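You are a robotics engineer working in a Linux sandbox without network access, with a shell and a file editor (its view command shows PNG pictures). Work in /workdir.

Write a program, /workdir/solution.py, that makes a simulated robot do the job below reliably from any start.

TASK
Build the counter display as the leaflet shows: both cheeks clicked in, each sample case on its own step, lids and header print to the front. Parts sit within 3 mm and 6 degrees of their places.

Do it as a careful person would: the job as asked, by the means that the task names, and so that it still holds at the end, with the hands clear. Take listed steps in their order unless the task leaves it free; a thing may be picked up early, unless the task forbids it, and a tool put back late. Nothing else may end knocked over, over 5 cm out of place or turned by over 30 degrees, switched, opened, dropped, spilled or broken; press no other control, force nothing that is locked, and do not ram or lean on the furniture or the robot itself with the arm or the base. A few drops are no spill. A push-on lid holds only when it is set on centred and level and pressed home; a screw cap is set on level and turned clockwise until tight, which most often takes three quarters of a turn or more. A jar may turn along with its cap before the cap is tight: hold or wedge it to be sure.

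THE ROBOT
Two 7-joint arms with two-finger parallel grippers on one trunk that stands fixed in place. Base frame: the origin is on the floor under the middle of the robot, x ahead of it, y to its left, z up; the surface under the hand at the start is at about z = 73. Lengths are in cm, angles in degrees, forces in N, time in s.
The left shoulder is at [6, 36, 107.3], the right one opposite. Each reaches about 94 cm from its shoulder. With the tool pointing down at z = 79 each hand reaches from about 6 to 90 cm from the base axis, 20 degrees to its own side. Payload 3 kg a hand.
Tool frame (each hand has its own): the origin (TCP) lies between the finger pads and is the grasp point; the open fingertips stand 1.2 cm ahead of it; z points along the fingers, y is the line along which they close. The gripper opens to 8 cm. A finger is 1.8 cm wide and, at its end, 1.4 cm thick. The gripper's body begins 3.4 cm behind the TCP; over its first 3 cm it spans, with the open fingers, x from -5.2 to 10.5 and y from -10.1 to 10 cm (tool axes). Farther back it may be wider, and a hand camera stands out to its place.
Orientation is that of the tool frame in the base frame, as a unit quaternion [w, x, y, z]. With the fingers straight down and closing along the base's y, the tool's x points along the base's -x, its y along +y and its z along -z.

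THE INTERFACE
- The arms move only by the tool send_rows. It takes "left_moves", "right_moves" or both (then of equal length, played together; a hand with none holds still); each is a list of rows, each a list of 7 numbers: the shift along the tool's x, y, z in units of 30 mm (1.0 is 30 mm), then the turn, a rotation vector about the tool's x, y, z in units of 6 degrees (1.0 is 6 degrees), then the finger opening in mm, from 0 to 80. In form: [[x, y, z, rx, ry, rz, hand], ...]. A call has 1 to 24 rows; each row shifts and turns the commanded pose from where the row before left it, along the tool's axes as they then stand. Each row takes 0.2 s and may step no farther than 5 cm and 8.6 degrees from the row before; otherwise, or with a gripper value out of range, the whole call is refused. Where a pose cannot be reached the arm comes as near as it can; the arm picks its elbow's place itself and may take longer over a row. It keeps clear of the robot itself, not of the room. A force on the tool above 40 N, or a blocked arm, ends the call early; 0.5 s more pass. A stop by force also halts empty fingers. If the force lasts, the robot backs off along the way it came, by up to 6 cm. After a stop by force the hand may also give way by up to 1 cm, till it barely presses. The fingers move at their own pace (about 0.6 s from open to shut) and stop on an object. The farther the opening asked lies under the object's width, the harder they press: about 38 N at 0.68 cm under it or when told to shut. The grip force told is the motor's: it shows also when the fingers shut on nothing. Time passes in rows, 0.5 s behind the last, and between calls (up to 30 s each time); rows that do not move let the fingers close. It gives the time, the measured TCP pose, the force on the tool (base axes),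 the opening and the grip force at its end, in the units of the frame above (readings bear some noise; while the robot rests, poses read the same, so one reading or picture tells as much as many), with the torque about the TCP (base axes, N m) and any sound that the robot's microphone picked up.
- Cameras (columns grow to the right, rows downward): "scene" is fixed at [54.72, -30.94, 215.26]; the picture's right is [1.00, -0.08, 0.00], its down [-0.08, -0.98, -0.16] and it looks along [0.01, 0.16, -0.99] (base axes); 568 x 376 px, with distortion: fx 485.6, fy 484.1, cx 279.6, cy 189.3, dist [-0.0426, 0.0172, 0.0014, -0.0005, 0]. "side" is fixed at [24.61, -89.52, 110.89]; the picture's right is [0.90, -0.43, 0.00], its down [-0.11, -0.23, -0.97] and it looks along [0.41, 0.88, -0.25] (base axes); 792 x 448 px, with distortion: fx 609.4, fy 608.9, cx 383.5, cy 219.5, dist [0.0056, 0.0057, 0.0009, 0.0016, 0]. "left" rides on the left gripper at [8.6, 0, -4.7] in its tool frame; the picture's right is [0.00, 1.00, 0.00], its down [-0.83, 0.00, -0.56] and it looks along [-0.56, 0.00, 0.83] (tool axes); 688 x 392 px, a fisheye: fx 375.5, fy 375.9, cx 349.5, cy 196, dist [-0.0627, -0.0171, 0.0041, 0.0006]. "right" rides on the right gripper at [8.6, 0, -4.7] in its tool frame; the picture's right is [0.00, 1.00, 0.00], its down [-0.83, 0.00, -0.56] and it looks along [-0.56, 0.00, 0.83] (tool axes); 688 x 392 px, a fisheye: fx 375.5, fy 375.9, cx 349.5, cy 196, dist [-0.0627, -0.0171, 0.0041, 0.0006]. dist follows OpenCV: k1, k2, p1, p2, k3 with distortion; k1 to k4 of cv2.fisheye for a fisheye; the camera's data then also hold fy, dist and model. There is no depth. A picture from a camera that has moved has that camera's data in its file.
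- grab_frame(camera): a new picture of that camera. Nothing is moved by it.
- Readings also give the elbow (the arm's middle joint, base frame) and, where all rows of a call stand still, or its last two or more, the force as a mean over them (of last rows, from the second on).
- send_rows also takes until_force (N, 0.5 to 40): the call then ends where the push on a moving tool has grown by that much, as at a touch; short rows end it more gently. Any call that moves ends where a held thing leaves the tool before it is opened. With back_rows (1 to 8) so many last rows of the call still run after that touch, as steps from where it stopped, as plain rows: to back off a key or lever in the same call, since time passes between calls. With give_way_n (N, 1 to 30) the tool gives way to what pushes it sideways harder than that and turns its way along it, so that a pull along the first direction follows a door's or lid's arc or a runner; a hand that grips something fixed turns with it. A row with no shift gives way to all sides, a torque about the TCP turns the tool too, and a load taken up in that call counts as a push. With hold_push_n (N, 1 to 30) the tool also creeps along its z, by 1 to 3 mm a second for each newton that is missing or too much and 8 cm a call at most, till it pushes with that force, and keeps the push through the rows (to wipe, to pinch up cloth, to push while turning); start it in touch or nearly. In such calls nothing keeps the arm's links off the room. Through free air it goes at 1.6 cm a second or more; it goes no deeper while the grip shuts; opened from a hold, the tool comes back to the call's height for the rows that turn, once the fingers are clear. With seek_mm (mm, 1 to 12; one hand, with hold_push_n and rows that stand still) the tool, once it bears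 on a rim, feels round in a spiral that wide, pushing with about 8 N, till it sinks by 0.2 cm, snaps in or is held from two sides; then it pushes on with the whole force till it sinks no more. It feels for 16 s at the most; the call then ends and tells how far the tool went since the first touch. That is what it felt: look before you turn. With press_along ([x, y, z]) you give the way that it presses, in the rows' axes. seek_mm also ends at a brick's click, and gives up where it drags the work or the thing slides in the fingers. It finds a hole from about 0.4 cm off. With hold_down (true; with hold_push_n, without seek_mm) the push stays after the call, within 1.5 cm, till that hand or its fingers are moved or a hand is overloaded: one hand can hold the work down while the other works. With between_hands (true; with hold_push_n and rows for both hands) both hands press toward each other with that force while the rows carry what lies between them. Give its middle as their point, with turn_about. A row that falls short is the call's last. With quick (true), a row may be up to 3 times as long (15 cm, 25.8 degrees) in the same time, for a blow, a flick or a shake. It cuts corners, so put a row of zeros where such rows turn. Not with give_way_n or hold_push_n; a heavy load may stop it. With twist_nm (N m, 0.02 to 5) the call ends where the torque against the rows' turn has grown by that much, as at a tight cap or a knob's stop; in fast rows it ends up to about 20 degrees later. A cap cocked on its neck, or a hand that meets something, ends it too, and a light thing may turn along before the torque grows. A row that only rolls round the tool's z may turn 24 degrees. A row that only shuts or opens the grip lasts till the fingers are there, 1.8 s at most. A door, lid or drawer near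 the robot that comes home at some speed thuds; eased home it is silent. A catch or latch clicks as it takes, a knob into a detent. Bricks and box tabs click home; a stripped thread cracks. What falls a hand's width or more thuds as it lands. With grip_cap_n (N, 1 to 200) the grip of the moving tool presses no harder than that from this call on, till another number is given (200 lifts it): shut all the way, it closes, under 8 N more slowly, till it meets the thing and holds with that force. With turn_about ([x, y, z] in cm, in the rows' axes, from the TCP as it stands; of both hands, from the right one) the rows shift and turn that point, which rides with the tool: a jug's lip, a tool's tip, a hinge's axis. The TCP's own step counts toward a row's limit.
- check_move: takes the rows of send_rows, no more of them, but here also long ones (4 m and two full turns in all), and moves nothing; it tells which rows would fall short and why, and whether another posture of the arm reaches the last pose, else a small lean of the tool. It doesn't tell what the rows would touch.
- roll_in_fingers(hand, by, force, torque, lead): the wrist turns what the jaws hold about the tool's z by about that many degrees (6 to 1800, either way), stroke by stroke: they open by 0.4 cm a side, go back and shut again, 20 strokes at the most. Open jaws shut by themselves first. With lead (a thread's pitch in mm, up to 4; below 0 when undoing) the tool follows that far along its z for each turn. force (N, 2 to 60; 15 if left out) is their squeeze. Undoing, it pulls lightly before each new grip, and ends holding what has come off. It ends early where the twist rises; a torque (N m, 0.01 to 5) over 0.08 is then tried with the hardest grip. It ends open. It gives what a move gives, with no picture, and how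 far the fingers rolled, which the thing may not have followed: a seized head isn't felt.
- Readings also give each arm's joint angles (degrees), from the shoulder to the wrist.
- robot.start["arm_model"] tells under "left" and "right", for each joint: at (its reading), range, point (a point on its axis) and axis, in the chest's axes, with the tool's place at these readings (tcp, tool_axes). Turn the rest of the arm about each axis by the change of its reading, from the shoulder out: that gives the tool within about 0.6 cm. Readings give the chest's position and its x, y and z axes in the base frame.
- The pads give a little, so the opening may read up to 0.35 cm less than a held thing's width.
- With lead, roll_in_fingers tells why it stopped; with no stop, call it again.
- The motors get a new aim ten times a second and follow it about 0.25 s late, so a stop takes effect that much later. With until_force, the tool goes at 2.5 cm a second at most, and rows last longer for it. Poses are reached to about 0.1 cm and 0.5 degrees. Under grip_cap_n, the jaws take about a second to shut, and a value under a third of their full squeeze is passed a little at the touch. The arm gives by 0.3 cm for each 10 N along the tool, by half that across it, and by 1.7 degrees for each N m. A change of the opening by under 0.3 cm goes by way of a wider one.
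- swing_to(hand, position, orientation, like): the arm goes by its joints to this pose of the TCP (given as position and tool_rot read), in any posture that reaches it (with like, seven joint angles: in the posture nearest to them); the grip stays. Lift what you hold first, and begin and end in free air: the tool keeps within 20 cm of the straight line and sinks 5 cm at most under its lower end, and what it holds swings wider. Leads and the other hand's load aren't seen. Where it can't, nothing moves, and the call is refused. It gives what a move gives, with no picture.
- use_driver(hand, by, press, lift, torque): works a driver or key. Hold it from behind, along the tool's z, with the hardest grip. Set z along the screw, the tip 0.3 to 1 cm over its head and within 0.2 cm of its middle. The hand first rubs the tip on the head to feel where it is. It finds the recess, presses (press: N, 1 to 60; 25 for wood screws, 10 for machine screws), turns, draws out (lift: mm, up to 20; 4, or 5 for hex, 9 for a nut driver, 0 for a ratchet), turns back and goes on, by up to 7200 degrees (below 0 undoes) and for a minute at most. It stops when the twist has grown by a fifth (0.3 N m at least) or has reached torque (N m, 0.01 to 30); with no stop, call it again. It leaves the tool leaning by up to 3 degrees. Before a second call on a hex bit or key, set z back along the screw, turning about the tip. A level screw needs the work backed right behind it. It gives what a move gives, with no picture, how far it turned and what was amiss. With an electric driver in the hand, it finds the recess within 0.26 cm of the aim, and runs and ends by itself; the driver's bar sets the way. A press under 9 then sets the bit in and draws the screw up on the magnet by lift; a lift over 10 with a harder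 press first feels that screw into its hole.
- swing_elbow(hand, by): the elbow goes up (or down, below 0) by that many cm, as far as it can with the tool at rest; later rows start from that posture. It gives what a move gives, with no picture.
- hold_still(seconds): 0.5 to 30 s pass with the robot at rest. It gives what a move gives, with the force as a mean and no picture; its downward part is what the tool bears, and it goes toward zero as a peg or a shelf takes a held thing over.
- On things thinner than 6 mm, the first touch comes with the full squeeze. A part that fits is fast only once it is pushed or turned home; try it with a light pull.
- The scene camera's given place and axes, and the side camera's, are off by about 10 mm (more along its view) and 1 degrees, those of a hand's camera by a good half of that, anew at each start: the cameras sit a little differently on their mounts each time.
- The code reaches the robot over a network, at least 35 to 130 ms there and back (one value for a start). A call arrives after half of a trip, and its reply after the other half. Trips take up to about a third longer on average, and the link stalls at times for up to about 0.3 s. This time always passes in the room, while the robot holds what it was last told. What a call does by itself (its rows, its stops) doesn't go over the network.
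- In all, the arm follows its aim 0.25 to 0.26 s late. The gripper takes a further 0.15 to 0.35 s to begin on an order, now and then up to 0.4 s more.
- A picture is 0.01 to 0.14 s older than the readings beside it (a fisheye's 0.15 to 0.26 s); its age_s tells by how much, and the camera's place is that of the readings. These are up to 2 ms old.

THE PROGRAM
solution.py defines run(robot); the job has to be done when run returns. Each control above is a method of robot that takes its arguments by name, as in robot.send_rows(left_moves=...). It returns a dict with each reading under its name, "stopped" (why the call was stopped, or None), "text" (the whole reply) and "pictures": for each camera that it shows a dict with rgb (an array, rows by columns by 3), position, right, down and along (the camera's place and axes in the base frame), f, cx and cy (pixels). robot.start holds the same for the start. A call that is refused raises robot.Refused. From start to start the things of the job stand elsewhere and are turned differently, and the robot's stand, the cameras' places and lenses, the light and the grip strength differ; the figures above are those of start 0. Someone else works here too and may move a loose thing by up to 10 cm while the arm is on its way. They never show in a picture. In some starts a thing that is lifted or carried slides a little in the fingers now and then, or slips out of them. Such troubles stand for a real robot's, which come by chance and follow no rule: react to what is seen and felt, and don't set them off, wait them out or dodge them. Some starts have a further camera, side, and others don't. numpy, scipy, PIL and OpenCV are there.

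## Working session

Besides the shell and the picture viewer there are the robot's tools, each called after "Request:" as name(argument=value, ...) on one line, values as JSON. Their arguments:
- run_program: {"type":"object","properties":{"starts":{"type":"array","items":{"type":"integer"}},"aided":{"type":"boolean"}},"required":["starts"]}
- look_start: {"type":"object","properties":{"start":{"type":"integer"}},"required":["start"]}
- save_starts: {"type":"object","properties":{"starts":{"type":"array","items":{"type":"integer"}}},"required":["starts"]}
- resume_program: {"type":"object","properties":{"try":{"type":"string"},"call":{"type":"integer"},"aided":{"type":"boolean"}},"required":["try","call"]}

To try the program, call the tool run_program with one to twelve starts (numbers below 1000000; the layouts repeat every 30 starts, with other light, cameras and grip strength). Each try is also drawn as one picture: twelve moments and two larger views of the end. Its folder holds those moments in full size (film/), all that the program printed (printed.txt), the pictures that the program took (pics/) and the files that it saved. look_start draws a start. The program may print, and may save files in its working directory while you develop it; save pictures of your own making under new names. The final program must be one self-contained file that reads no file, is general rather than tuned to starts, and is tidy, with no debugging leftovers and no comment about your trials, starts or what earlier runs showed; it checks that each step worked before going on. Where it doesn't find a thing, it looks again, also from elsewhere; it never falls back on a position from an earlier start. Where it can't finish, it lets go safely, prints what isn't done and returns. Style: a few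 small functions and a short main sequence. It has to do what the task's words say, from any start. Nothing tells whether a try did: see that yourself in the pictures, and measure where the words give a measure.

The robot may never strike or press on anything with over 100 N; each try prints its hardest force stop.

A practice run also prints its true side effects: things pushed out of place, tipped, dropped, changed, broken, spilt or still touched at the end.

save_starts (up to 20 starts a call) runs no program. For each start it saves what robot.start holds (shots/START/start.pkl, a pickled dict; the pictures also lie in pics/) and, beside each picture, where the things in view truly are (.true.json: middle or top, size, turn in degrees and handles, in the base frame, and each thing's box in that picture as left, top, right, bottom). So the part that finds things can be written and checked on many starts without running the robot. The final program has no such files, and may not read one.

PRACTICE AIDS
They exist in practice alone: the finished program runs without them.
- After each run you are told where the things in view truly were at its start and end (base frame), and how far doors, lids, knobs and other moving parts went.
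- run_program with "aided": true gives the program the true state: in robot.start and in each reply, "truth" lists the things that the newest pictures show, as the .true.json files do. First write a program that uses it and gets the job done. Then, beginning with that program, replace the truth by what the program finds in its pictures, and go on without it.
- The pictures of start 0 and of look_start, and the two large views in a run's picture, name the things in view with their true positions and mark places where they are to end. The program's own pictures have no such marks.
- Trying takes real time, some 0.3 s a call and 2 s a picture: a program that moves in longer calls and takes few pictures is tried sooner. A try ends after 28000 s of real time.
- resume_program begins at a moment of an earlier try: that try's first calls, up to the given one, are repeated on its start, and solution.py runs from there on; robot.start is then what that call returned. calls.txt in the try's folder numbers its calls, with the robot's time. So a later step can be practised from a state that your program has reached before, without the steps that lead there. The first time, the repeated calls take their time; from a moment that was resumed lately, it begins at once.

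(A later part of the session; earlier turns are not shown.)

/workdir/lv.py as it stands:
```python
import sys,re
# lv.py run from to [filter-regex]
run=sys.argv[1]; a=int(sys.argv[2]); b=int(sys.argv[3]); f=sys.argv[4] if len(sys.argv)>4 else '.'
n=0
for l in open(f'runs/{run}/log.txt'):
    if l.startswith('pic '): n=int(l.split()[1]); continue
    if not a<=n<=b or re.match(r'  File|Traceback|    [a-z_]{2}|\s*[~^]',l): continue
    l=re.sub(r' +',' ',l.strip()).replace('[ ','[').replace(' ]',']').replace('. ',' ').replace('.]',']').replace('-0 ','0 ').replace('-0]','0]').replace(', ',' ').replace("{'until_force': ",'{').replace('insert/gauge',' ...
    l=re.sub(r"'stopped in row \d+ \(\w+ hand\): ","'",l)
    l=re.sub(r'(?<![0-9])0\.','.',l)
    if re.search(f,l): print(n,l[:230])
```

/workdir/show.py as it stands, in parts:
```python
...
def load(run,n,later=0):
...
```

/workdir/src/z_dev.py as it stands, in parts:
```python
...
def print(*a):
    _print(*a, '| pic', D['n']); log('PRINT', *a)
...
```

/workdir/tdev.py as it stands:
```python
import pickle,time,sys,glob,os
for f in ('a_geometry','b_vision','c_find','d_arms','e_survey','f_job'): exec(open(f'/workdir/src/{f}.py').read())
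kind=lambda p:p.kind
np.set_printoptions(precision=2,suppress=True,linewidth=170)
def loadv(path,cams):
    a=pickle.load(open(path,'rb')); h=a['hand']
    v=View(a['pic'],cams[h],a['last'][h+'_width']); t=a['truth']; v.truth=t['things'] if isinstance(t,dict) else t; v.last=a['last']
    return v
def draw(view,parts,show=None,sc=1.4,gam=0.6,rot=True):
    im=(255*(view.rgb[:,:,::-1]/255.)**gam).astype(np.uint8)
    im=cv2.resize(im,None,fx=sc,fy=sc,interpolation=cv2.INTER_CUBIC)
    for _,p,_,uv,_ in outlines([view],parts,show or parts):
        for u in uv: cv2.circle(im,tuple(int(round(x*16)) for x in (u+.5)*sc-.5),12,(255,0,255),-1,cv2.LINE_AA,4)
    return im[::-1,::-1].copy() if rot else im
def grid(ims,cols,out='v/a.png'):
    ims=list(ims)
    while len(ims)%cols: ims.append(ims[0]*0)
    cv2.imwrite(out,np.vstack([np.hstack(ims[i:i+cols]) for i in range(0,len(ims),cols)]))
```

```bash
cd /workdir && cat src/c_find.py src/d_arms.py
```

```text
# ---------------------------------------------------------------- telling parts by colour and print

HUES = {"red": (355, 14), "yellow": (48, 14), "green": (135, 32), "blue": (220, 20), "orange": (22, 12)}
CELL = 0.2


def likeness(rgb, colour):
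    """How much each pixel of a plan view looks like a part of that colour."""
    if colour == "clear":                                      # the cut edge of a clear lip shines
        grey = rgb.mean(2) + 5
        ridge = grey / cv2.morphologyEx(grey, cv2.MORPH_OPEN, np.ones((5, 5))) - 1
        return cv2.GaussianBlur(ridge / 0.3, (0, 0), 0.7).clip(0, 1)
    matt = cv2.morphologyEx(rgb.clip(0, 255), cv2.MORPH_OPEN, np.ones((5, 5)))
    hue, saturation, value = cv2.split(cv2.cvtColor(matt, cv2.COLOR_RGB2HSV))
    if colour == "black":
        return ((70 - value) / 30).clip(0, 1) * ((30 - saturation * value) / 12).clip(0, 1)
    middle, width = HUES[colour]
    return ((2 - abs((hue - middle + 180) % 360 - 180) / width / 0.75).clip(0, 1)
            * ((saturation * value / (value + 10) - 0.3) / 0.2).clip(0, 1))


def find_tops(views, frame, side, colour, size, known):
    """Poses on one side of a frame at which the views agree on the top of a box of that colour, best first."""
    x, y = np.meshgrid(np.arange(-32, 20, CELL), side * 28 + np.arange(-24, 24, CELL), indexing="ij")
    points = apply(frame, np.stack([x, y, np.full_like(x, size[2])], -1))
    coarse = points[::4, ::4]
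    carved, count = np.ones(x.shape, np.float32), np.zeros(x.shape)
    for view in views:
        seen = view.sees(coarse.reshape(-1, 3), known).reshape(coarse.shape[:2])
        seen = cv2.resize(seen.astype(np.float32), x.shape[::-1]) > 0.9
        carved[seen] = np.minimum(carved, likeness(sample(view.rgb, view.project(points)), colour))[seen]
        count += seen
    carved *= count >= 2
    marks = np.arange(-45, 46) * CELL
    yaws, scores = np.arange(-90, 90, 3), []
    for yaw in np.radians(yaws):
        beyond = np.maximum(abs(marks[:, None] * np.cos(yaw) + marks * np.sin(yaw)) - size[0] / 2,
                            abs(marks * np.cos(yaw) - marks[:, None] * np.sin(yaw)) - size[1] / 2)
        inner, ring = (0.5 - beyond / CELL).clip(0, 1), (beyond > 0.3) & (beyond < 0.9)
        scores.append(cv2.filter2D(carved, -1, inner / inner.sum() - ring / ring.sum()))
    best, yaw = np.max(scores, 0), yaws[np.argmax(scores, 0)]
    while best.max() > 0.4:
        at = np.unravel_index(best.argmax(), best.shape)
        T = pose((x[at], y[at], 0), (0, 0, yaw[at]))
        yield frame @ T
        near = abs(apply(inv(T), np.stack([x, y, 0 * x], -1)))
        best[(near[..., 0] < size[0] + 1.5) & (near[..., 1] < size[1])] = 0


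def face_picture(view, part, parts, heights):
    """The face of a part that is turned to the camera, spread flat: colours, what is seen, and where."""
    toward = np.sign(apply(inv(part.pose), view.pose[:3, 3])[0])
    across, z = np.meshgrid(np.arange(-5.2, 5.2, 0.05), np.arange(*heights, 0.05))
    points = apply(part.pose, np.stack([0 * z + toward * abs(part.shape.points[:, 0]).max(), toward * across, z], -1))
    seen = cv2.erode(view.sees(points.reshape(-1, 3), parts).reshape(z.shape).astype(np.uint8), np.ones((13, 13))) > 0
    return sample(view.rgb, view.project(points)), seen, across, z


def print_contrast(view, part, parts):
    """How much busier a face is where a lid or header has its lettering; None if too little is seen."""
    rgb, seen, across, z = face_picture(view, part, parts, (1.6, 6.3) if part.kind == "case" else (4, 14))
    grey = cv2.GaussianBlur(np.sqrt(rgb.clip(0).max(2) + 10), (0, 0), 1.2)
    detail = abs(grey - cv2.GaussianBlur(grey, (1, 0), 0, sigmaY=3))
    if part.kind == "case":
        lettered = [abs(across - column) < 0.55 for column in (-3.3, -1.2, 2.6)]
        blank = [abs(across - column) < 0.3 for column in (-4.7, 0.3, 4.2)]
    else:
        lettered, blank = [z > 9], [z < 6.5]
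    levels = [[np.percentile(detail[zone & seen], 70) for zone in zones if (zone & seen).sum() > 250]
              for zones in (lettered, blank)]
    return np.median(levels[0]) / (np.median(levels[1]) + 0.003) if all(levels) else None


# ---------------------------------------------------------------- arms

class Arm(Part):
    """A hand: its measured pose, the pose that it is told to hold, its camera and its load."""

    def __init__(self, robot, name, side):
        super().__init__(name, None)
        self.robot, self.side, self.camera = robot, side, Camera()
        self.load, self.snaps = None, 0
        self.read(robot.start)
        self.aim, self.opening = self.pose, 8.0

    def read(self, reply):
        w, x, y, z = reply[f"{self.name}_tool_rot"]
        self.local = pose(reply[f"{self.name}_position"], Rotation.from_quat((x, y, z, w)).as_rotvec(degrees=True))
        self.width = reply[f"{self.name}_width"]
        self.shape = hand_shape(round(self.width, 1))
        self.reply = reply
        self.snaps += "snap" in reply["text"]

    def reaches(self, T, spare=0.5):
        """Whether the wrist is within the arm's length, and the hand's turn within its range."""
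        wrist = T[:3, 3] - 20.7 * T[:3, 2] - (6, 36 * self.side, 107.3)
        along = wrist @ T[:3, 2]
        return (norm(wrist) > 28 and math.hypot(along, norm(wrist - along * T[:3, 2]) - 8.8) < 71.9 - spare
                and -125 < -self.side * heading(T) < 170)

    def send(self, poses, **options):
        """Plays the poses as rows.  Returns why the robot stopped early, or None."""
        for first in range(0, len(poses), 24):
            rows = []
            for T in poses[first:first + 24]:
                rows.append([*map(float, six(inv(self.aim) @ T) / (3, 3, 3, 6, 6, 6)), 10.0 * self.opening])
                self.aim = T
            self.read(self.robot.send_rows(**{f"{self.name}_moves": rows}, **options))
            stopped = self.reply["stopped"] or ("out of reach" if "out of reach" in self.reply["text"] else None)
            # Rows are relative, so an aim drawn toward the reading makes the next move take out the miss.
            miss = six(inv(self.aim) @ self.pose) * (1 if stopped else 0.6)
            self.aim = self.aim @ pose(miss[:3], miss[3:])
            self.check_load()
            if stopped:
                return stopped
        return None

    def check_load(self):
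        if self.load and self.width < 0.4 * self.load.shape.size[0]:
            part, self.load = self.load, None
            part.put(part.pose)
            raise Trouble(f"the {part.name} slipped out of the {self.name} hand")

    def go(self, goal, step=4.0):
        stopped = self.send(steps(self.aim, goal, step))
        if stopped == "out of reach" and norm(goal[:3, 3] - self.pose[:3, 3]) > 0.3:
            stopped = self.send(steps(self.aim, goal, step))
        if stopped == "out of reach" and norm(goal[:3, 3] - self.pose[:3, 3]) > 3:
            raise OutOfReach(f"the {self.name} hand does not reach far enough")
        if stopped and stopped != "out of reach":
            raise Trouble(f"the {self.name} hand was stopped: {stopped}")

    def settle(self, goal):
        """Comes down onto a pose in short moves, each of which takes out some of the last one's miss."""
        for height in (0.6, 0.3, 0):
            self.go(up(goal, height), 2.0)

    def feel(self, goal, force, step=0.3, angle=7.5):
        """Goes toward a pose until something pushes back with that force; tells whether it did."""
        stopped = self.send(steps(self.aim, goal, step, angle), until_force=force)
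        if stopped and "as was asked" not in stopped:
            raise Trouble(f"the {self.name} hand was stopped: {stopped}")
        return bool(stopped)

    def lower(self, depth, force, step=0.3):
        return self.feel(up(self.aim, -depth), force, step)

    def fingers(self, opening):
        self.opening = opening
        self.send([self.aim] * 4)

    def picture(self):
        self.read(self.robot.hold_still(seconds=0.5))
        self.check_load()
        return View(self.robot.grab_frame(camera=self.name)["pictures"][self.name], self.camera, self.width)


class Bench:
    """The two arms and all that is known to stand on the kit board."""

    def __init__(self, robot):
        self.arms = {side: Arm(robot, name, side) for name, side in (("left", 1), ("right", -1))}
        self.foot = Part("foot", FOOT, pose((62, 0, BOARD)))
        self.parts = [self.foot]

    def things(self):
        return self.parts + list(self.arms.values())

    def room(self, arm, T, sag=0.0):
        """How near a hand at that pose comes to the parts and the board, with its load hanging that much low."""
        others, bodies = [part for part in self.parts if part is not arm.load], [(arm.shape, T)]
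        if arm.load:
            bodies.append((arm.load.shape, up(T @ arm.load.local, -sag)))
        return min(min(clearance(shape, at, others), apply(at, shape.points)[:, 2].min() - BOARD - 1)
                   for shape, at in bodies)

    def route(self, arm, goal):
        """The corners of the lowest way to a pose that passes clear above everything."""
        start = arm.aim
        for sag, rise in itertools.product((2.2, 1, 0), np.arange(0, 36, 1.5)):
            level = min(start[2, 3], goal[2, 3]) + rise
            a, b = (up(T, max(0, level - T[2, 3])) for T in (start, goal))
            if (all(arm.reaches(T, 0) or np.allclose(T, end) for T, end in ((a, start), (b, goal)))
                    and all(self.room(arm, T, sag) > 1.2 for T in [a] + steps(a, b, 2, 10))):
                return [T for T, last in ((a, start), (b, a), (goal, b)) if not np.allclose(T, last, atol=1e-3)]
        raise OutOfReach(f"no clear way for the {arm.name} hand")

    def travel(self, arm, goal):
        """Goes to a pose; the other hand is parked first if it is in the way."""
        route, other = self.route(arm, goal), self.arms[-arm.side]
        passed = [T for a, b in zip([arm.aim] + route, route) for T in steps(a, b, 3, 15)]
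        if other.aim[1, 3] * other.side < PARK[1] - 1 and any(clearance(arm.shape, T, [other]) < 4.5 for T in passed):
            self.park(other)
        for corner in route:
            arm.go(corner)

    def park(self, arm):
        for corner in self.route(arm, tool(np.multiply(PARK, (1, arm.side, 1)))):
            arm.go(corner)

    def camera_poses(self, arm, target, distance, yaw, lean, shy):
        """Free poses at which a hand's camera points at a point, the nearest to the wish first."""
        changes = itertools.product((0, 3, 6, 10), (0, 15, -15, 30), (0, 10, -10, 20, -20, 30, 40))
        for farther, outward, lower in sorted(changes, key=lambda c: 3 * c[0] + abs(c[1]) + abs(c[2])):
            T = tool((0, 0, 0), yaw - arm.side * outward, lean + lower)
            T = pose(target - apply(T @ MOUNT, (0, 0, distance + farther))) @ T
            if (arm.reaches(T) and self.room(arm, T) > 2.5
                    and not (shy and clearance(arm.shape, T, [self.arms[-arm.side]]) < 4.9)):
                yield T

    def look(self, arm, frame, target, distance, yaw, lean, shy=False):
        """A picture of a point; the point and the yaw are given in a frame.  A shy hand keeps off the other."""
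        arm.opening = 8.0
        for T in itertools.islice(self.camera_poses(arm, apply(frame, target), distance, heading(frame) + yaw, lean, shy), 5):
            with contextlib.suppress(OutOfReach):
                self.travel(arm, T)
                return arm.picture()
        raise OutOfReach(f"the {arm.name} hand finds no place to look from")
```

```bash
cd /workdir && cat src/e_survey.py src/z_dev.py
```

```text
# ---------------------------------------------------------------- surveying the kit

MOUNT_PLAY = (0.6, 0.6, 0.6, 0.7, 0.7, 0.7)        # sigmas of shifts and turns, as fit takes them
FOOT_PLAY = (0.3, 0.3, 0.001, 0.001, 0.001, 1)
STANDING = (0.4, 0.4, 0.02, 0.01, 1, 2)
IN_FINGERS = (0.03, 0.25, 0.25, 2, 0.2, 0.2)
SEATED = (0.05, 0.05, 0.2, 1, 0.5, 0.5)
ON_STEP = (0.3, 0.3, 0.01, 0.01, 0.01, 1)
# Looks of the left hand, mirrored for the right one: point on the board, distance, yaw, lean.
FOOT_LOOKS = (((-3, 0, 4), 30, 30, 10), ((-3, 0, 4), 27, 0, -15), ((0, 0, 4), 30, -50, 28),
              ((-2, 0, 4), 27, -90, 0), ((-4, 6, 4), 28, -90, -20))
SIDE_LOOKS = (((-4, 28, 4), 30, -10, -10), ((-12, 28, 4), 27, -90, -20), ((4, 28, 4), 27, -90, -20))
LETTERED = 1.55                                    # least print contrast of a lettered face


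def tour(bench, arm, looks, aside):
    return [bench.look(arm, bench.foot.pose, (x, arm.side * y, z), distance + abs(aside) / 5, arm.side * (yaw + aside), lean)
            for (x, y, z), distance, yaw, lean in looks]


def keep_looking(survey, *arguments):
    """Runs a survey, and again from other places while it does not find its things."""
    for aside in (0, 20):
        try:
            return survey(*arguments, aside)
        except Trouble as trouble:
            print(trouble)
    return survey(*arguments, -20)


def calibrate(bench, arm, views):
    """Finds how a hand's camera really sits, so that all its views agree on where the foot is."""
    foot, corners, sightings = bench.foot, np.array([(-10, 7, 2), (-10, -7, 2), (9, 7, 10), (9, -7, 10)]), []
    for view in views:
        ghost = Part("foot", FOOT, foot.pose)
        search([view], bench.parts[1:], ghost, (2.4, 2.4, 2.4, 0, 0, 0), (0.3, 0.3, 0.6, 1, 1, 1), 3)
        fit([view], [ghost] + bench.parts[1:], {ghost: (0.7, 0.7, 0.7, 1.5, 1.5, 2)}, (7, 5, 3, 2))
        sightings.append((view.reported, apply(inv(view.pose) @ ghost.pose, corners), support([view], [ghost], ghost) ** 2))

    def misses(x):
        mount, placed = pose(x[:3], x[3:6]), apply(foot.pose @ pose((*x[6:8], 0), (0, 0, x[8])), corners)
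        return np.concatenate([weight * (apply(T @ mount, seen) - placed).ravel() / 0.15 for T, seen, weight in sightings]
                              + [x / (*MOUNT_PLAY, 2, 2, 3)])

    x = least_squares(misses, np.zeros(9), loss="soft_l1").x
    arm.camera.local, foot.local = pose(x[:3], x[3:6]), foot.pose @ pose((*x[6:8], 0), (0, 0, x[8]))
    fit(views, bench.parts, {arm.camera: MOUNT_PLAY, foot: FOOT_PLAY}, (4, 3, 2, 2))
    if support(views, bench.parts, foot) < 0.7:
        raise Trouble("the foot was not found")


def survey_foot(bench, cheeks, aside):
    """Finds the foot and the cheeks beside it, and calibrates both cameras."""
    foot, views = bench.foot, []
    foot.local, bench.parts = pose((62, 0, BOARD)), [foot]
    for side, arm in bench.arms.items():
        arm.go(tool((48 + aside / 4, side * 22, 114), 0, -8))
    overview = [arm.picture() for arm in bench.arms.values()]
    search(overview, [], foot, (20, 20, 0, 0, 0, 24), (1, 1, 1, 1, 1, 4), 5)
    for cheek, side in zip(cheeks, bench.arms):
        cheek.put(foot.pose @ pose((0, side * 16, 0), (0, 0, 90)))
        search(overview, [foot], cheek, (5, 8, 0, 0, 0, 8), (0.5, 1, 1, 1, 1, 4), 5)
    bench.parts += cheeks
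    for arm, first in zip(bench.arms.values(), overview):
        bench.park(bench.arms[-arm.side])
        own = tour(bench, arm, FOOT_LOOKS, aside / 2)
        calibrate(bench, arm, own + [first])
        views += own
    bench.park(bench.arms[-1])
    for cheek in cheeks:
        search(views, [foot], cheek, (1.2, 1.5, 0, 0, 0, 3), (0.15, 0.3, 1, 1, 1, 1), 3)
        fit(views, bench.parts, {cheek: STANDING}, (2.5, 2, 2))
    fit(views, bench.parts, {foot: FOOT_PLAY, **{arm.camera: MOUNT_PLAY for arm in bench.arms.values()}}, (2.5, 2, 2))
    check_found(views, bench.parts, cheeks)
    return overview


def check_found(views, parts, sought):
    for part in sought:
        if support(views, parts, part) < 0.5:
            raise Trouble(f"the {part.name} was not found")


def survey_plates(bench, lips, header, overview, aside):
    """Finds the lips and the header on the left of the board."""
    views, frame = tour(bench, bench.arms[1], SIDE_LOOKS, aside) + overview[:1], bench.foot.pose
    known = [part for part in bench.parts if part not in lips + [header]]
    header.put(frame @ pose((0, 28, 0)))
    search(views + overview[1:], known, header, (18, 10, 0, 0, 0, 12), (0.6, 0.6, 1, 1, 1, 6), 5)
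    search(views, known, header, (0.8, 0.8, 0, 0, 2, 4), (0.1, 0.2, 1, 1, 1, 1), 3)
    bench.parts = known + [header]
    fit(views, bench.parts, {header: STANDING}, (2.5, 2, 2))
    check_found(views, bench.parts, [header])
    tops = list(itertools.islice(find_tops(views, frame, 1, "clear", LIP.size, bench.parts), len(lips)))
    if len(tops) < len(lips):
        raise Trouble("not all lips were found")
    for lip, T in zip(lips, sorted(tops, key=lambda T: -T[0, 3])):
        lip.put(T)
    bench.parts += lips


def candidates(views, frame, side, part, known):
    """Poses on one side of the board at which a part may stand."""
    if part.kind in ("cheek", "header"):
        search(views, known, part, (11, 11, 0, 0, 0, 24), (0.6, 0.6, 1, 1, 1, 6), 5)
        return [part.pose]
    tops = find_tops(views, frame, side, part.name.split()[0], np.add(part.shape.size, (0.25 * (part.kind == "case"), 0, 0)), known)
    return [T for T in itertools.islice(tops, 8) if clearance(part.shape, T, known) > -0.1][:4]


def locate(bench, sought, side, aside):
    """Finds parts that stand on one side of the board."""
    views = tour(bench, bench.arms[side], SIDE_LOOKS, aside)
    known = [part for part in bench.parts if part not in sought]
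    options = {part: candidates(views, bench.foot.pose, side, part, known) for part in sought}
    for part in sought:
        if not options[part]:
            raise Trouble(f"the {part.name} was not found")
        part.put(options[part][0])
    bench.parts = known + sought
    for part in reversed(sought):
        part.put(max((refined(views, bench.parts, part, T) for T in options[part]), key=lambda found: found[0])[1])
    check_found(views, bench.parts, sought)


def refined(views, parts, part, T):
    """The pose near T at which an upright part best fits the views, and how well."""
    part.put(T)
    search(views, parts, part, (1, 1, 0, 0, 0, 9), (0.15, 0.25, 1, 1, 1, 1.5), 3)
    fit(views, parts, {part: (0.4, 0.4, 0.02, 0.01, 0.01, 2)}, (3, 2, 2))
    return support(views, parts, part), part.pose


def side_of(bench, part):
    return 1 if apply(inv(bench.foot.pose), part.pose[:3, 3])[1] > 0 else -1


def read_face(bench, part, aside):
    """Turns the pose of a case or the header so that its lettered face is its front."""
    if abs(heading(part.pose)) > 90:
        part.put(part.pose @ turn(180))
    height = part.shape.size[2]
    view = bench.look(bench.arms[side_of(bench, part)], part.pose, (-1.2, 0, 0.65 * height), 10 + height, aside, -abs(aside) / 2)
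    if track([view], bench.parts, part, STANDING, (1, 1, 0, 0, 0, 6), (0.1, 0.1, 1, 1, 1, 1.5)) < 0.4:
        raise Trouble(f"the {part.name} is no longer where it was")
    contrast = print_contrast(view, part, bench.parts)
    if not contrast:
        raise Trouble(f"the face of the {part.name} cannot be seen")
    part.put(part.pose @ turn(180 * (contrast < LETTERED)))


def track_foot(bench, views):
    if track(views, bench.things(), bench.foot, FOOT_PLAY, (1.5, 1.5, 0, 0, 0, 4), (0.15, 0.15, 1, 1, 1, 1), 3) < 0.55:
        raise Trouble("the foot is no longer where it was")


def find_foot(bench, aside):
    """Looks for the foot with the free hands, far around if it is not where it was."""
    views = [bench.look(arm, bench.foot.pose, (0, 0, 4), 34, side * 35 + aside, 10, shy=bool(bench.arms[-side].load))
             for side, arm in bench.arms.items() if not arm.load]
    try:
        track_foot(bench, views)
    except Trouble:
        search(views, bench.things(), bench.foot, (12, 12, 0, 0, 0, 24), (0.8, 0.8, 1, 1, 1, 4), 5)
        track_foot(bench, views)


# ---------------------------------------------------------------- DEV ONLY
import pickle, sys, traceback, time
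np.set_printoptions(precision=2, suppress=True, linewidth=200)
D = dict(n=0, truth={}, bench=None, log=[])
kind = lambda p: p.kind
def log(*a):
    D['log'].append(' '.join(str(x) for x in a)); open('log.txt', 'a').write(D['log'][-1] + '\n')
def caller():
    return '/'.join(f.name for f in traceback.extract_stack() if f.name in ('survey_foot','survey_plates','locate','read_face','pick','gauge','inspect','slide_header','insert','look_again','clear_hands','enter','set_down'))
def state():
    b = D['bench']
    return [(p.name, p.pose, p.base.name if p.base is not None else None) for p in b.parts], {a.name: (a.pose, a.width, a.camera.local) for a in b.arms.values()}
def picture(self):
    self.read(self.robot.hold_still(seconds=0.5)); self.check_load()
    r = self.robot.grab_frame(camera=self.name)
    t = r.get('truth') or []
    t = t['things'] if isinstance(t, dict) else t
    D['last_truth'] = t
    D['n'] += 1
    pickle.dump(dict(pic=r['pictures'][self.name], hand=self.name, last={k: v for k, v in self.reply.items() if k not in ('pictures', 'truth')}, truth=t, state=state(), tag=caller()), open('p%03d.pkl' % D['n'], 'wb'))
    log('pic', D['n'], self.name, caller(), 't', self.reply['t'])
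    v = View(r['pictures'][self.name], self.camera, self.width); v.truth = t; v.n = D['n']
    return v
Arm.picture = picture
_send = Arm.send
def send(self, poses, **o):
    try:
        return _send(self, poses, **o)
    finally:
        logsend(self, poses, o)
def logsend(self, poses, o):
    q = self.reply
    extra = [l for l in q['text'].split('\n') if not l.startswith(('left_', 'right_', 'chest', 't:', 'stops so far', 'left joints', 'right joints'))]
    log('   ', self.name[0], caller(), len(poses), o or '', self.pose[:3, 3], 'e', np.r_[self.pose[:3, 3] - poses[-1][:3, 3], six(self.pose @ inv(poses[-1]))[3:]], 'F', q[self.name + '_ft_force'], q[self.name + '_ft_torque'], 'w', self.width, 't', q['t'], [e[:150].replace('the force on the tool changed by as much as was asked','touch').split('; the commanded')[0] for e in extra] or '')
Arm.send = send
def true_error(part, views):
    key = {'case': part.name.split()[0] + ' sample', 'foot': 'foot', 'lip': 'lip'}.get(kind(part), part.name)
    c = apply(part.pose, (0, 0, {'case': 4, 'foot': 4.9, 'lip': 1.9, 'header': 7.6, 'cheek': 7.8}[kind(part)]))
    if kind(part) == 'cheek': c = c + part.pose[:3, 0] * (-0.2 if 'left' in part.name else 0.2)
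    ts = [t for v in views for t in getattr(v, 'truth', []) if key in t['name']]
    if not ts: return None
    t = min(ts, key=lambda t: norm(c - t['centre']))
    return np.r_[c - t['centre'], (heading(part.pose) - t['yaw']) % 90 if 0 else (heading(part.pose) - t['yaw'] + 45) % 90 - 45, t['tilt']]
_fit = fit
def fit(views, parts, free, reaches=(6, 4, 2.5, 2)):
    before = {p: p.local for p in free}
    _fit(views, parts, free, reaches)
    for p in free:
        if isinstance(p, Part):
            log('  fit', caller(), p.name, [getattr(v,'n',0) for v in views], 'moved', six(inv(before[p]) @ p.local), 'err', true_error(p, views), 'sup', np.array([support([v], parts, p) for v in views]))
_search = search
def search(views, parts, part, *a):
    before = part.local
    _search(views, parts, part, *a)
    log('  search', part.name, 'moved', six(inv(before) @ part.local))
_track = track
def track(views, parts, part, *a):
    before = part.local
    r = _track(views, parts, part, *a)
    log('TRACK', caller(), part.name, 'moved', six(inv(before) @ part.local), 'err', true_error(part, views), 'sup %.2f' % r)
    return r
_print = print
def print(*a):
    _print(*a, '| pic', D['n']); log('PRINT', *a)
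_choose = choose_grip
def choose_grip(bench, part, *a, **k):
    t0 = time.process_time()
    arm, grip = _choose(bench, part, *a, **k)
    log('GRIP', part.name, arm.name, grip[:3, 3], 'tips %.2f' % tip_height(grip), 'lean', round(math.degrees(math.acos(min(1, -grip[2, 2])))), 'cpu %.1f' % (time.process_time() - t0))
    return arm, grip
_pc = print_contrast
def print_contrast(view, part, parts):
    r = _pc(view, part, parts); log('  contrast', part.name, r); return r
_cf = check_found
def check_found(views, parts, sought):
    log('FOUND', [(p.name, round(support(views, parts, p), 2)) for p in sought]); _cf(views, parts, sought)
_init = Bench.__init__
def init(self, robot):
    _init(self, robot); D['bench'] = self
Bench.__init__ = init
def verdict():
    r = D['bench'].arms[1].robot.grab_frame(camera='scene'); t = r.get('truth') or []
    t = t['things'] if isinstance(t, dict) else t
    pickle.dump(t, open('end.pkl', 'wb'))
_run = run
def run(robot):
    try:
        _run(robot)
    except Exception as e:
        log(traceback.format_exc()); print('EXC', repr(e), caller(), D['n'])
    verdict()
    print('t', D['bench'].arms[1].reply['t'], 'pics', D['n'], 'cpu %.0f' % time.process_time())
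```

```bash
cd /workdir && cat src/f_job.py
```

```text
# ---------------------------------------------------------------- moving a part

# gap: of the fingers around it; tips: heights of the fingertips on it, the deepest grip first; floor: how low
# over its place the fingertips may come; rim: how deep its place lies; push: how far past the end wall it
# feels; play: how far it then backs off (below 0 it keeps leaning on it); rub: the force that takes it down.
Handling = collections.namedtuple("Handling", "gap tips floor rim push play rub")
HANDLING = {"cheek": Handling(3.0, (6.8, 7.8), 0, 1.2, 0.45, 0.12, 6),
            "lip": Handling(2.2, (1.25, 1.7), 0, 4.5, 0.15, -0.05, 10),
            "case": Handling(3.3, (4.5, 5.4, 6.35), 6.25, 5.8, None, None, 4),
            "header": Handling(3.0, (11.4, 12.1, 12.8), 0, 6.3, 0.15, -0.05, 10)}


def tip_height(grip):
    return grip[2, 3] - 1.2 * abs(grip[2, 2]) - 0.9 * abs(grip[2, 0])


def grips(bench, part):
    """Hands and their poses on the top edge of a part, the deepest and plainest first."""
    own, heights = side_of(bench, part), HANDLING[part.kind].tips
    if part.kind == "cheek":
        options = [(own, tool((0, 0.3, 0), -90, 15), tips) for tips in heights]
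    else:
        options = itertools.product((own, -own), (0, 1.25, -1.25, 2.5, -2.5, 3.5, 5.4), range(0, 95, 5), heights)
        options = [(side, tool((0, side * offset, 0), -90 * side, lean), tips) for side, offset, lean, tips
                   in sorted(options, key=lambda o: 6 * (o[0] != own) + abs(o[1]) + o[2] / 6 + 4 * o[3])]
    return [(bench.arms[side], up(T, tips - tip_height(T))) for side, T, tips in options]


def choose_grip(bench, part, goal, rim):
    """A hand and grip with which a part can be taken where it is and let down at the goal."""
    way, options = HANDLING[part.kind], grips(bench, part)
    shape, alone = hand_shape(way.gap), [Part(part.name, part.shape, np.eye(4))]
    others = [other for other in bench.parts if other is not part]
    for least, height in ((0.2, 3.5), (0.2, 2), (0, 1.5)):
        for arm, grip in options:
            start, end = upright(part.pose) @ grip, up(goal @ grip, max(0, way.floor - tip_height(grip)))
            top = up(goal @ grip, rim + height)
            if (all(arm.reaches(T) for T in (start, up(start, top[2, 3] - start[2, 3]), top, end))
                    and clearance(shape, grip, alone) > 0.3
                    and all(clearance(shape, up(T, rise), others) > least for T in (start, end) for rise in (0, 2, 5))):
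                return arm, grip
    raise Trouble(f"no hand can take the {part.name} to its place")


def pick(bench, part, goal, rim):
    """Grips a part for a move to the goal; one that stands on the board is looked at once more from just above."""
    arm, grip = choose_grip(bench, part, goal, rim)
    above = HANDLING[part.kind].tips[-1] + 3.5 - tip_height(grip)
    arm.opening = HANDLING[part.kind].gap
    bench.travel(arm, up(upright(part.pose) @ grip, above))
    lean = 5 * (part.kind == "header")
    if part.base is None and track([arm.picture()], bench.parts, part, (0.2, 0.1, 0.01, 0.01, 0.2 + lean / 5, 1),
                                   (0.6, 0, 0, 0, lean, 2), (0.05, 1, 1, 1, 0.5, 1)) < 0.3:
        raise Trouble(f"the {part.name} is no longer where it was")
    part.origin = upright(part.pose)
    arm.go(up(part.origin @ grip, above - 0.5))
    if arm.feel(part.origin @ grip, 4, 0.5):
        raise Trouble(f"the fingers met something at the {part.name}")
    arm.fingers(0)
    if not 0.5 * part.shape.size[0] < arm.width < part.shape.size[0] + 0.5:
        raise Trouble(f"the fingers missed the {part.name}")
    _, y, z, roll, _, _ = six(grip @ inv(arm.pose) @ part.pose)        # the fingers square up the rest
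    arm.load = part
    part.put(arm.pose @ inv(grip) @ pose((0, y, z), (roll, 0, 0)), arm)


def let_go(arm, base=None):
    part, arm.load = arm.load, None
    part.put(part.pose, base)
    arm.fingers(HANDLING[part.kind].gap)
    arm.go(up(arm.aim, 5.5), 2)


def side_view(bench, arm, part):
    """The free hand's picture of a part, slantwise from the front; both hands also find the foot anew."""
    cheek = part.kind == "cheek"
    frame = pose(apply(part.pose, (0, 4 * cheek, 3)), (0, 0, heading(bench.foot.pose)))
    view = bench.look(bench.arms[-arm.side], frame, (0, 0, 0), 28, arm.side * (40 + 20 * cheek), 28, shy=True)
    track_foot(bench, [view, arm.picture()])
    return view


def gauge(bench, arm):
    """Measures how the load lies in the fingers."""
    view = side_view(bench, arm, arm.load)
    if track([view], bench.things(), arm.load, IN_FINGERS, (0, 1.5, 3.6, 9, 0, 0), (1, 0.1, 0.1, 1.5, 1, 1)) < 0.4:
        raise Trouble(f"the {arm.load.name} cannot be made out in the fingers")


def hover(bench, arm):
    """Carries the load over its place, a cheek a little beside the steps."""
    part = arm.load
    aside = 1.3 * np.sign(part.place[1, 3]) * (part.kind == "cheek")
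    poses = [bench.foot.pose @ pose((0, aside, HANDLING[part.kind].rim + height)) @ part.place @ inv(part.local)
             for height in (3.5, 2.5, 1.5)]
    arm.go(up(arm.aim, 2), 0.7)
    bench.travel(arm, next((T for T in poses if arm.reaches(T)), poses[-1]))


def enter(arm, home):
    """Dips the load's near corner into the opening, feels for the end wall and levels it there."""
    part, way = arm.load, HANDLING[arm.load.kind]
    near, half = np.sign(apply(inv(part.local), MOUNT[:3, 3])[1]), part.shape.size[1] / 2
    tilt = math.degrees(0.6 / half)

    def hand(outward, height, tilt):
        corner = pose((0, near * (half + outward), way.rim + height), (-near * tilt, 0, 0))
        return home @ corner @ pose((0, -near * half, 0)) @ inv(part.local)

    arm.settle(hand(-0.45, 0.7, tilt))
    if arm.feel(hand(-0.45, -0.6, tilt), 3):
        return False
    arm.feel(hand(way.push, -0.6, tilt), 3, 0.08)
    outward = near * apply(inv(home) @ part.pose, (0, near * half, 0))[1] - half
    arm.feel(hand(max(outward - way.play, -0.05), -0.6, 0), 5, angle=1)
    return apply(inv(home) @ part.pose, (0, -near * half, 0))[2] < way.rim - 0.3


def slot_in(bench, arm):
    """Lets a plate down into its slots, and presses a cheek until it snaps; tells whether that worked."""
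    part, snaps = arm.load, arm.snaps
    home = bench.foot.pose @ part.place
    if not enter(arm, home):
        return False
    arm.lower(part.pose[2, 3] - home[2, 3] + 0.6, HANDLING[part.kind].rub)
    if part.kind != "cheek":
        return part.pose[2, 3] - home[2, 3] < 0.35
    for force in (18, 26):
        if arm.snaps == snaps and part.pose[2, 3] - home[2, 3] < 0.6:
            arm.lower(1.4, force, 0.15)
    part.clicked = arm.snaps > snaps
    return part.clicked


def set_down(bench, arm):
    """Lowers a case behind its lip, right over its spot and as far as the fingers may go; tells whether it got there."""
    part, way = arm.load, HANDLING["case"]
    home, lowest = bench.foot.pose @ part.place, way.floor - tip_height(inv(part.local))
    arm.settle(up(home, min(part.pose[2, 3] - home[2, 3], way.rim + 1)) @ inv(part.local))
    for _ in range(8):
        touched = arm.feel(up(home, lowest) @ inv(part.local), way.rub)
        height = part.pose[2, 3] - home[2, 3]
        if touched and height > 0.4:
            return False
        if norm(part.pose[:2, 3] - home[:2, 3]) < 0.08:
            break
        arm.go(up(home, height + 0.35) @ inv(part.local))
    return True


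def insert(bench, arm):
    """Takes the load to its place; a case is only gauged if it does not go in at once."""
    part = arm.load
    if part.kind == "case":
        if (abs(six(inv(bench.foot.pose @ part.place) @ part.pose)) < (1, 1, 1, 9, 9, 9)).all():
            arm.go(up(arm.aim, 0.35))
        else:
            hover(bench, arm)
            track_foot(bench, [arm.picture()])
        if set_down(bench, arm):
            return
    for _ in range(3):
        hover(bench, arm)
        gauge(bench, arm)
        if (set_down if part.kind == "case" else slot_in)(bench, arm):
            return
    raise Trouble(f"the {part.name} does not go in")


def inspect(bench, arm, part):
    """Measures how a part that has been let go sits in its place, and which way a case faces."""
    part.put(bench.foot.pose @ part.place, bench.foot)
    if part.kind == "case":
        views = [arm.picture(), bench.look(arm, part.pose, (-1.2, 0, 5.2), 20, 0, 10)]
        track_foot(bench, views)
        seen = track(views, bench.things(), part, ON_STEP, (0.6, 0.5, 0, 0, 0, 4), (0.1, 0.1, 1, 1, 1, 1))
        if (print_contrast(views[1], part, bench.parts) or LETTERED) < 1.15:
            part.local = part.local @ turn(180)
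    else:
        seen = track([side_view(bench, arm, part)], bench.things(), part, SEATED, (0, 0, 2, 4, 0, 0), (1, 1, 0.1, 1, 1, 1))
    if seen < 0.5:
        part.put(part.pose)
        raise Trouble(f"the {part.name} is not to be seen in its place")
    if part.kind != "case" and sits_right(bench, part):
        part.local = part.place


def sits_right(bench, part):
    if part.base is not bench.foot:
        return False
    x, y, z, roll, _, yaw = abs(six(inv(part.place) @ part.local))
    if part.kind == "case":
        return math.hypot(x, y) < 0.19 and yaw < 4
    return part.clicked if part.kind == "cheek" else z < 0.3 and roll < 3


def put_in(bench, part):
    """Takes a part from wherever it is to its place; tells whether it then sits right."""
    if not sits_right(bench, part):
        if part.base is None and part.kind in ("case", "header"):
            keep_looking(read_face, bench, part)
        if not isinstance(part.base, Arm):
            pick(bench, part, bench.foot.pose @ part.place, HANDLING[part.kind].rim)
        arm = part.base
        insert(bench, arm)
        let_go(arm, bench.foot)
        inspect(bench, arm, part)
    return sits_right(bench, part)


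def slide_header(bench, header):
    """Slides the header along its holder, out of the hand's way to the lips; tells whether it stands there."""
    home = apply(inv(bench.foot.pose), header.pose[:3, 3])
    goal = pose(bench.foot.pose[:3, 1] * (20.5 - home[1])) @ upright(header.pose)
    if not isinstance(header.base, Arm):
        pick(bench, header, goal, 0)
    arm = header.base
    arm.go(up(arm.aim, 0.15))
    arm.go(up(goal, 0.15) @ inv(header.local), 1)
    arm.lower(0.6, 3)
    let_go(arm)
    return True


# ---------------------------------------------------------------- the job

COLOURS = ("black", "red", "yellow", "green", "blue")          # the leaflet's order, from the front


def back_off(arm):
    """Opens an empty hand that may still be around something, and lifts it clear."""
    if not arm.load and arm.opening < 8:
        arm.fingers(3.3)
        arm.go(up(arm.aim, 5), 2)


def look_again(bench, part):
    """Finds the foot and a part anew after a failed step: in the fingers, in its place or on the board."""
    over_place = part.base is not None or norm((part.pose - bench.foot.pose @ part.place)[:2, 3]) < 3
    if part.base is None and part.origin is not None:
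        part.put(part.origin)
    for arm in bench.arms.values():
        back_off(arm)
    keep_looking(find_foot, bench)
    if isinstance(part.base, Arm):
        return
    side = side_of(bench, part)
    if over_place:
        with contextlib.suppress(Trouble):
            return inspect(bench, bench.arms[side], part)
        part.put(part.origin)
    keep_looking(locate, bench, [part], side)


def persist(step, bench, part):
    """Repeats a step on a part until it has worked."""
    lost = False
    for _ in range(7):
        try:
            if lost:
                look_again(bench, part)
            if step(bench, part):
                return
            lost = False
        except Trouble as trouble:
            print(trouble)
            lost = True
    raise Trouble(f"the {part.name} could not be put in")


def clear_hands(bench):
    """Sets down what a hand still holds, where it was taken from, and parks both hands."""
    for arm in bench.arms.values():
        with contextlib.suppress(Trouble):
            if arm.load:
                goal = arm.load.origin @ inv(arm.load.local)
                bench.travel(arm, up(goal, 7))
                arm.feel(up(goal, -1), 4)
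                let_go(arm)
        with contextlib.suppress(Trouble):
            back_off(arm)
            bench.park(arm)


def kit():
    """The parts with their places on the foot, in the leaflet's order."""
    cheeks = [Part(f"{name} cheek", cheek_shape(side), place=pose((0, side * 7, 0.6), (0, 0, 90)))
              for name, side in (("left", 1), ("right", -1))]
    lips = [Part("clear lip", LIP, place=pose((4 * step - 10, 0, 1.8 + 2 * step))) for step in range(5)]
    cases = [Part(f"{colour} case", CASE, place=pose((4 * step - 8, 0, 1.8 + 2 * step))) for step, colour in enumerate(COLOURS)]
    return cheeks, lips, cases, Part("header", HEADER, place=pose((10, 0, 9.8)))


def run(robot):
    bench = Bench(robot)
    cheeks, lips, cases, header = kit()
    parts = cheeks + lips + cases + [header]
    try:
        overview = keep_looking(survey_foot, bench, cheeks)
        keep_looking(survey_plates, bench, lips, header, overview)
        keep_looking(locate, bench, cases, -1)
        for part in parts:
            if part is lips[0]:
                persist(slide_header, bench, header)
            persist(put_in, bench, part)
    except (Trouble, robot.Refused) as trouble:
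        print(f"Stopped: {trouble}.  Not in place:", ", ".join(part.name for part in parts if not sits_right(bench, part)))
    clear_hands(bench)
```

```bash
cd /workdir && ls && cat vd.py f.sh build.sh show.py && ls -d tries/* 2>/dev/null | tail -30
```

```text
P4.pkl
build.sh
cal006.pkl
dev.py
exp1.py
exp2.py
f.sh
faces.pkl
geo.py
h1.py
lg.sh
lib0.py
lv.py
main.py
mont.py
old
pics
runs
shots
show.py
solution.py
src
start0
t1.py
t10.py
t11.py
t12.py
t13.py
t14.py
t15.py
t16.py
t17.py
t18.py
t19.py
t2.py
t20.py
t21.py
t22.py
t23.py
t24.py
t3.py
t4.py
t5.py
t6.py
t7.py
t8.py
t9.py
tdev.py
v
vd.py
vis.py
# verdict from the truth at the end of aided runs
import pickle,glob,sys,os,numpy as np,re
for run in sorted(sum((glob.glob('runs/'+g) for g in sys.argv[1:]),[]),key=lambda r:[int(x) for x in re.findall(r'\d+',r)]):
    T={}
    ts=[t for f in sorted(glob.glob(run+'/p[0-9]*.pkl'))[-6:] for t in pickle.load(open(f,'rb'))['truth'] if 'lip' not in t['name']]
    end=pickle.load(open(run+'/end.pkl','rb')) if os.path.exists(run+'/end.pkl') else []
    for t in ts+end: T[t['name']]=t
    f=T['stepped display foot']; c0=np.array(f['centre'])-(0,0,4.9); yaw=np.radians((f['yaw']+45)%90-45)
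    lips=np.array([t['centre'] for t in end if 'lip' in t['name'] and abs(t['centre'][1]-c0[1])<1.5]).reshape(-1,3)
    if len(lips)>3:
        P=np.vstack([lips,f['centre']]); k=np.polyfit(P[:,0]-c0[0],P[:,1],1); yaw=np.clip(k[0],yaw-.009,yaw+.009); c0[1]=np.mean(P[:,1]-yaw*(P[:,0]-c0[0]))
    R=np.array([[np.cos(yaw),np.sin(yaw),0],[-np.sin(yaw),np.cos(yaw),0],[0,0,1]]); out=[]
    want={f'{c} sample case':(4*i-8,0,5.8+2*i) for i,c in enumerate('black red yellow green blue'.split())}
    want.update({'header card':(10,0,17.4),'left cheek':(0,6.8,8.4),'right cheek':(0,-6.8,8.4)})
    for k,w in want.items():
        if k not in T: out.append(k[:3]+'?'); continue
        e=R@(T[k]['centre']-c0)-w; dy=(T[k]['yaw']-f['yaw']+180)%360-180
        if 'case' in k or abs(e).max()>.25: out.append(f"{k[:3]} {e[0]:.2f},{e[1]:.2f}"+(f" z{e[2]:.1f}" if abs(e[2])>.15 else '')+(f" YAW{dy:.0f}" if abs(dy)>3 and 'cheek' not in k else '')+(f" TILT{T[k]['tilt']}" if T[k]['tilt']>2 else '')+('!!' if np.linalg.norm(e)>.28 else ''))
    print(os.path.basename(run),f"foot {f['centre'][:2]} {f['yaw']:.0f} lips {len(lips)} dz {np.abs((lips[:,2]-74.2-3.7+.1)%2-.1).max() if len(lips) else 0:.1f} |",'  '.join(out))
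f () 
{ 
    python lv.py $1 $2 $3 '^(r|l) |PRINT|GRIP|TRACK|FOUND' | sed -E 's/ e \[[^]]*\]//; s/\] \[[^]]*\] w/] w/' | cut -c1-${4:-150}
}
cd /workdir
if [ "$1" = final ]; then cat src/[a-y]_*.py > solution.py; else cat src/[a-z]_*.py > solution.py; fi
python -m pyflakes solution.py 2>/dev/null; python -c "import ast;ast.parse(open('solution.py').read())"; wc -l solution.py
# show.py run cols scale n1 n2 ... : pictures with the outlines as the program believed them when taken
from tdev import *
def shape_of(n):
    k=n.split()[-1]
    return {'foot':FOOT,'lip':LIP,'case':CASE,'header':HEADER}.get(k) or cheek_shape(1 if 'left' in n else -1)
def load(run,n,later=0):
    a=pickle.load(open(f'runs/{run}/p{n:03d}.pkl','rb')); ps,arms=a['state']
    cam=Camera(); cam.local=arms[a['hand']][2]
    v=View(a['pic'],cam,a['last'][a['hand']+'_width']); v.truth=a['truth']; v.last=a['last']; v.tag=a['tag']; v.n=n
    A={h:Part(h,hand_shape(round(w,1)),T) for h,(T,w,c) in arms.items()}
    for h in A: A[h].camera=cam if h==a['hand'] else None
    P=[Part(nm,shape_of(nm),T) for nm,T,b in ps]
    for p,(nm,T,b) in zip(P,ps):
        if b: p.put(T,P[0] if b=='foot' else A[b])
    return v,P,A
if __name__=='__main__':
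    ims=[]
    for n in sys.argv[4:]:
        run=sys.argv[1]
        if ':' in n: run,n=n.split(':')
        plain=n.endswith('p'); v,P,A=load(run,int(n.rstrip('p')))
        im=draw(v,[] if plain else P+[x for x in A.values() if x.camera is None],sc=float(sys.argv[3]))
        cv2.putText(im,f'{run} {n} {v.tag}',(5,15),0,.5,(0,255,255)); ims.append(im)
    grid(ims,int(sys.argv[2]))
```

View /workdir/start0/pics/000_side.png

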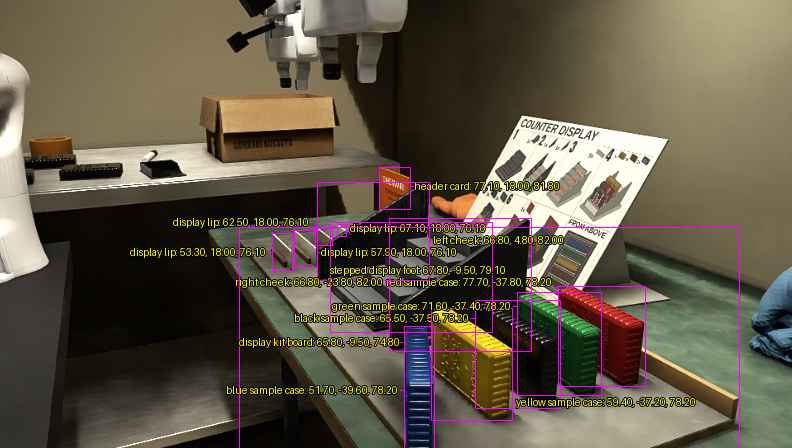

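View /workdir/start0/pics/000_scene.png

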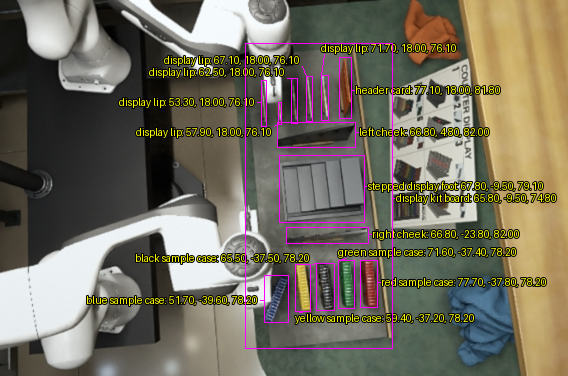

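```bash
cd /workdir && ls runs | tr '\n' ' ' && cat > t25.py <<'E'
import pickle,glob,sys,numpy as np
for run in sorted(glob.glob('runs/'+sys.argv[1])):
    fs=sorted(glob.glob(run+'/p[0-9]*.pkl'))
    L=[pickle.load(open(f,'rb')) for f in fs]
    for h in ('left','right'):
        J=np.array([a['last'][h+'_joint angles'] for a in L if a['hand']==h])
        print(run[5:],h[0],'j1',' '.join('%d'%x for x in J[::4,0]),'| j3',' '.join('%d'%x for x in J[::4,2]))
E
python t25.py '011*'; python - <<'E'
import pickle
s=pickle.load(open('/workdir/shots/0/start.pkl','rb'))
print([j['range'] for j in s['arm_model']['left']['joints']] if 'joints' in s['arm_model']['left'] else s['arm_model']['left'])
E
```

```text
005_start4 006_start15 006_start16 006_start2 006_start22 006_start23 006_start7 008_start0 008_start1 008_start14 008_start22 008_start23 008_start28 009_start0 009_start14 009_start17 009_start23 009_start28 009_start9 010_start10 010_start11 010_start12 010_start13 010_start14 010_start2 010_start3 010_start5 010_start7 010_start8 011_start11 011_start12 011_start14 011_start2 011_start3 011_start7 012_start11 011_start11 l j1 12 -2 -9 -2 20 72 52 92 112 163 112 163 115 163 | j3 4 33 23 -5 -15 -27 -35 -51 -107 -97 -100 -96 -101 -99
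011_start11 r j1 8 -12 -19 66 50 62 68 73 62 26 59 80 46 55 45 75 | j3 7 45 36 -41 -24 -16 -40 -46 -26 -22 -47 -45 -19 -22 -23 -31
011_start12 l j1 13 4 -5 13 9 56 37 44 41 132 | j3 3 39 32 25 4 -10 -14 -10 -10 -101
011_start12 r j1 6 -15 -19 49 59 54 41 41 | j3 9 37 26 -31 -46 -38 -4 6
011_start14 l j1 22 11 6 55 70 69 57 66 53 | j3 -4 30 17 -4 -20 -22 -26 -31 -21
011_start14 r j1 0 11 0 86 70 67 79 97 133 133 106 48 112 | j3 16 12 2 -57 -64 -49 -88 -61 -101 -99 -109 -68 -83
011_start2 l j1 8 -3 -8 19 49 119 163 117 123 110 146 151 79 136 | j3 8 29 16 1 -20 -117 -114 -106 -87 -104 -99 -104 -60 -107
011_start2 r j1 12 -8 -17 53 81 71 75 95 51 101 61 60 87 52 54 82 78 | j3 4 47 40 10 -52 -25 -42 -62 -36 -57 -27 -29 -52 -24 -41 -38 -44
011_start3 l j1 16 3 -3 26 156 124 123 124 123 124 124 | j3 1 38 30 33 -123 -82 -82 -82 -82 -82 -82
011_start3 r j1 8 -12 -17 59 17 35 | j3 8 34 24 -23 -23 5
011_start7 l j1 15 9 0 -11 4 31 21 37 28 39 37 | j3 1 34 27 3 10 -19 -9 -3 5 11 15
011_start7 r j1 7 -13 -17 29 50 57 67 22 22 63 20 31 11 1 14 -3 -19 -5 -25 | j3 9 37 28 -18 -35 -42 -32 -25 -33 -38 -24 -21 -9 -3 -3 9 18 16 38
{'at': [17.58, -1.17, 5.02, 119.42, 0.11, 61.75, 22.57], 'range': [[-164.0, 164.0], [-99.0, 99.0], [-164.0, 164.0], [6.0, 174.0], [-164.0, 164.0], [-33.0, 179.0], [-209.0, 119.0]], 'point': [[6.0, 36.0, 0.0], [6.0, 36.0, 0.0], [5.38, 36.2, 31.59], [13.0, 33.03, 31.76], [47.84, 18.55, 20.85], [47.84, 18.55, 20.85], [55.97, 15.17, 10.15]], 'axis': [[0.0, 0.0, -1.0], [0.3021, 0.9533, 0.0], [0.0195, -0.0062, -0.9998], [0.3842, 0.9232, 0.0018], [-0.8136, 0.3377, 0.4734], [0.3834, 0.9236, 0.0], [0.0, 0.0, 1.0]], 'slides': [False, False, False, False, False, False, False], 'tcp': [55.97, 15.17, 0.15], 'tool_axes': [[-1.0, -0.0004, 0.0], [-0.0004, 1.0, 0.0], [0.0, 0.0, -1.0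]]}
```

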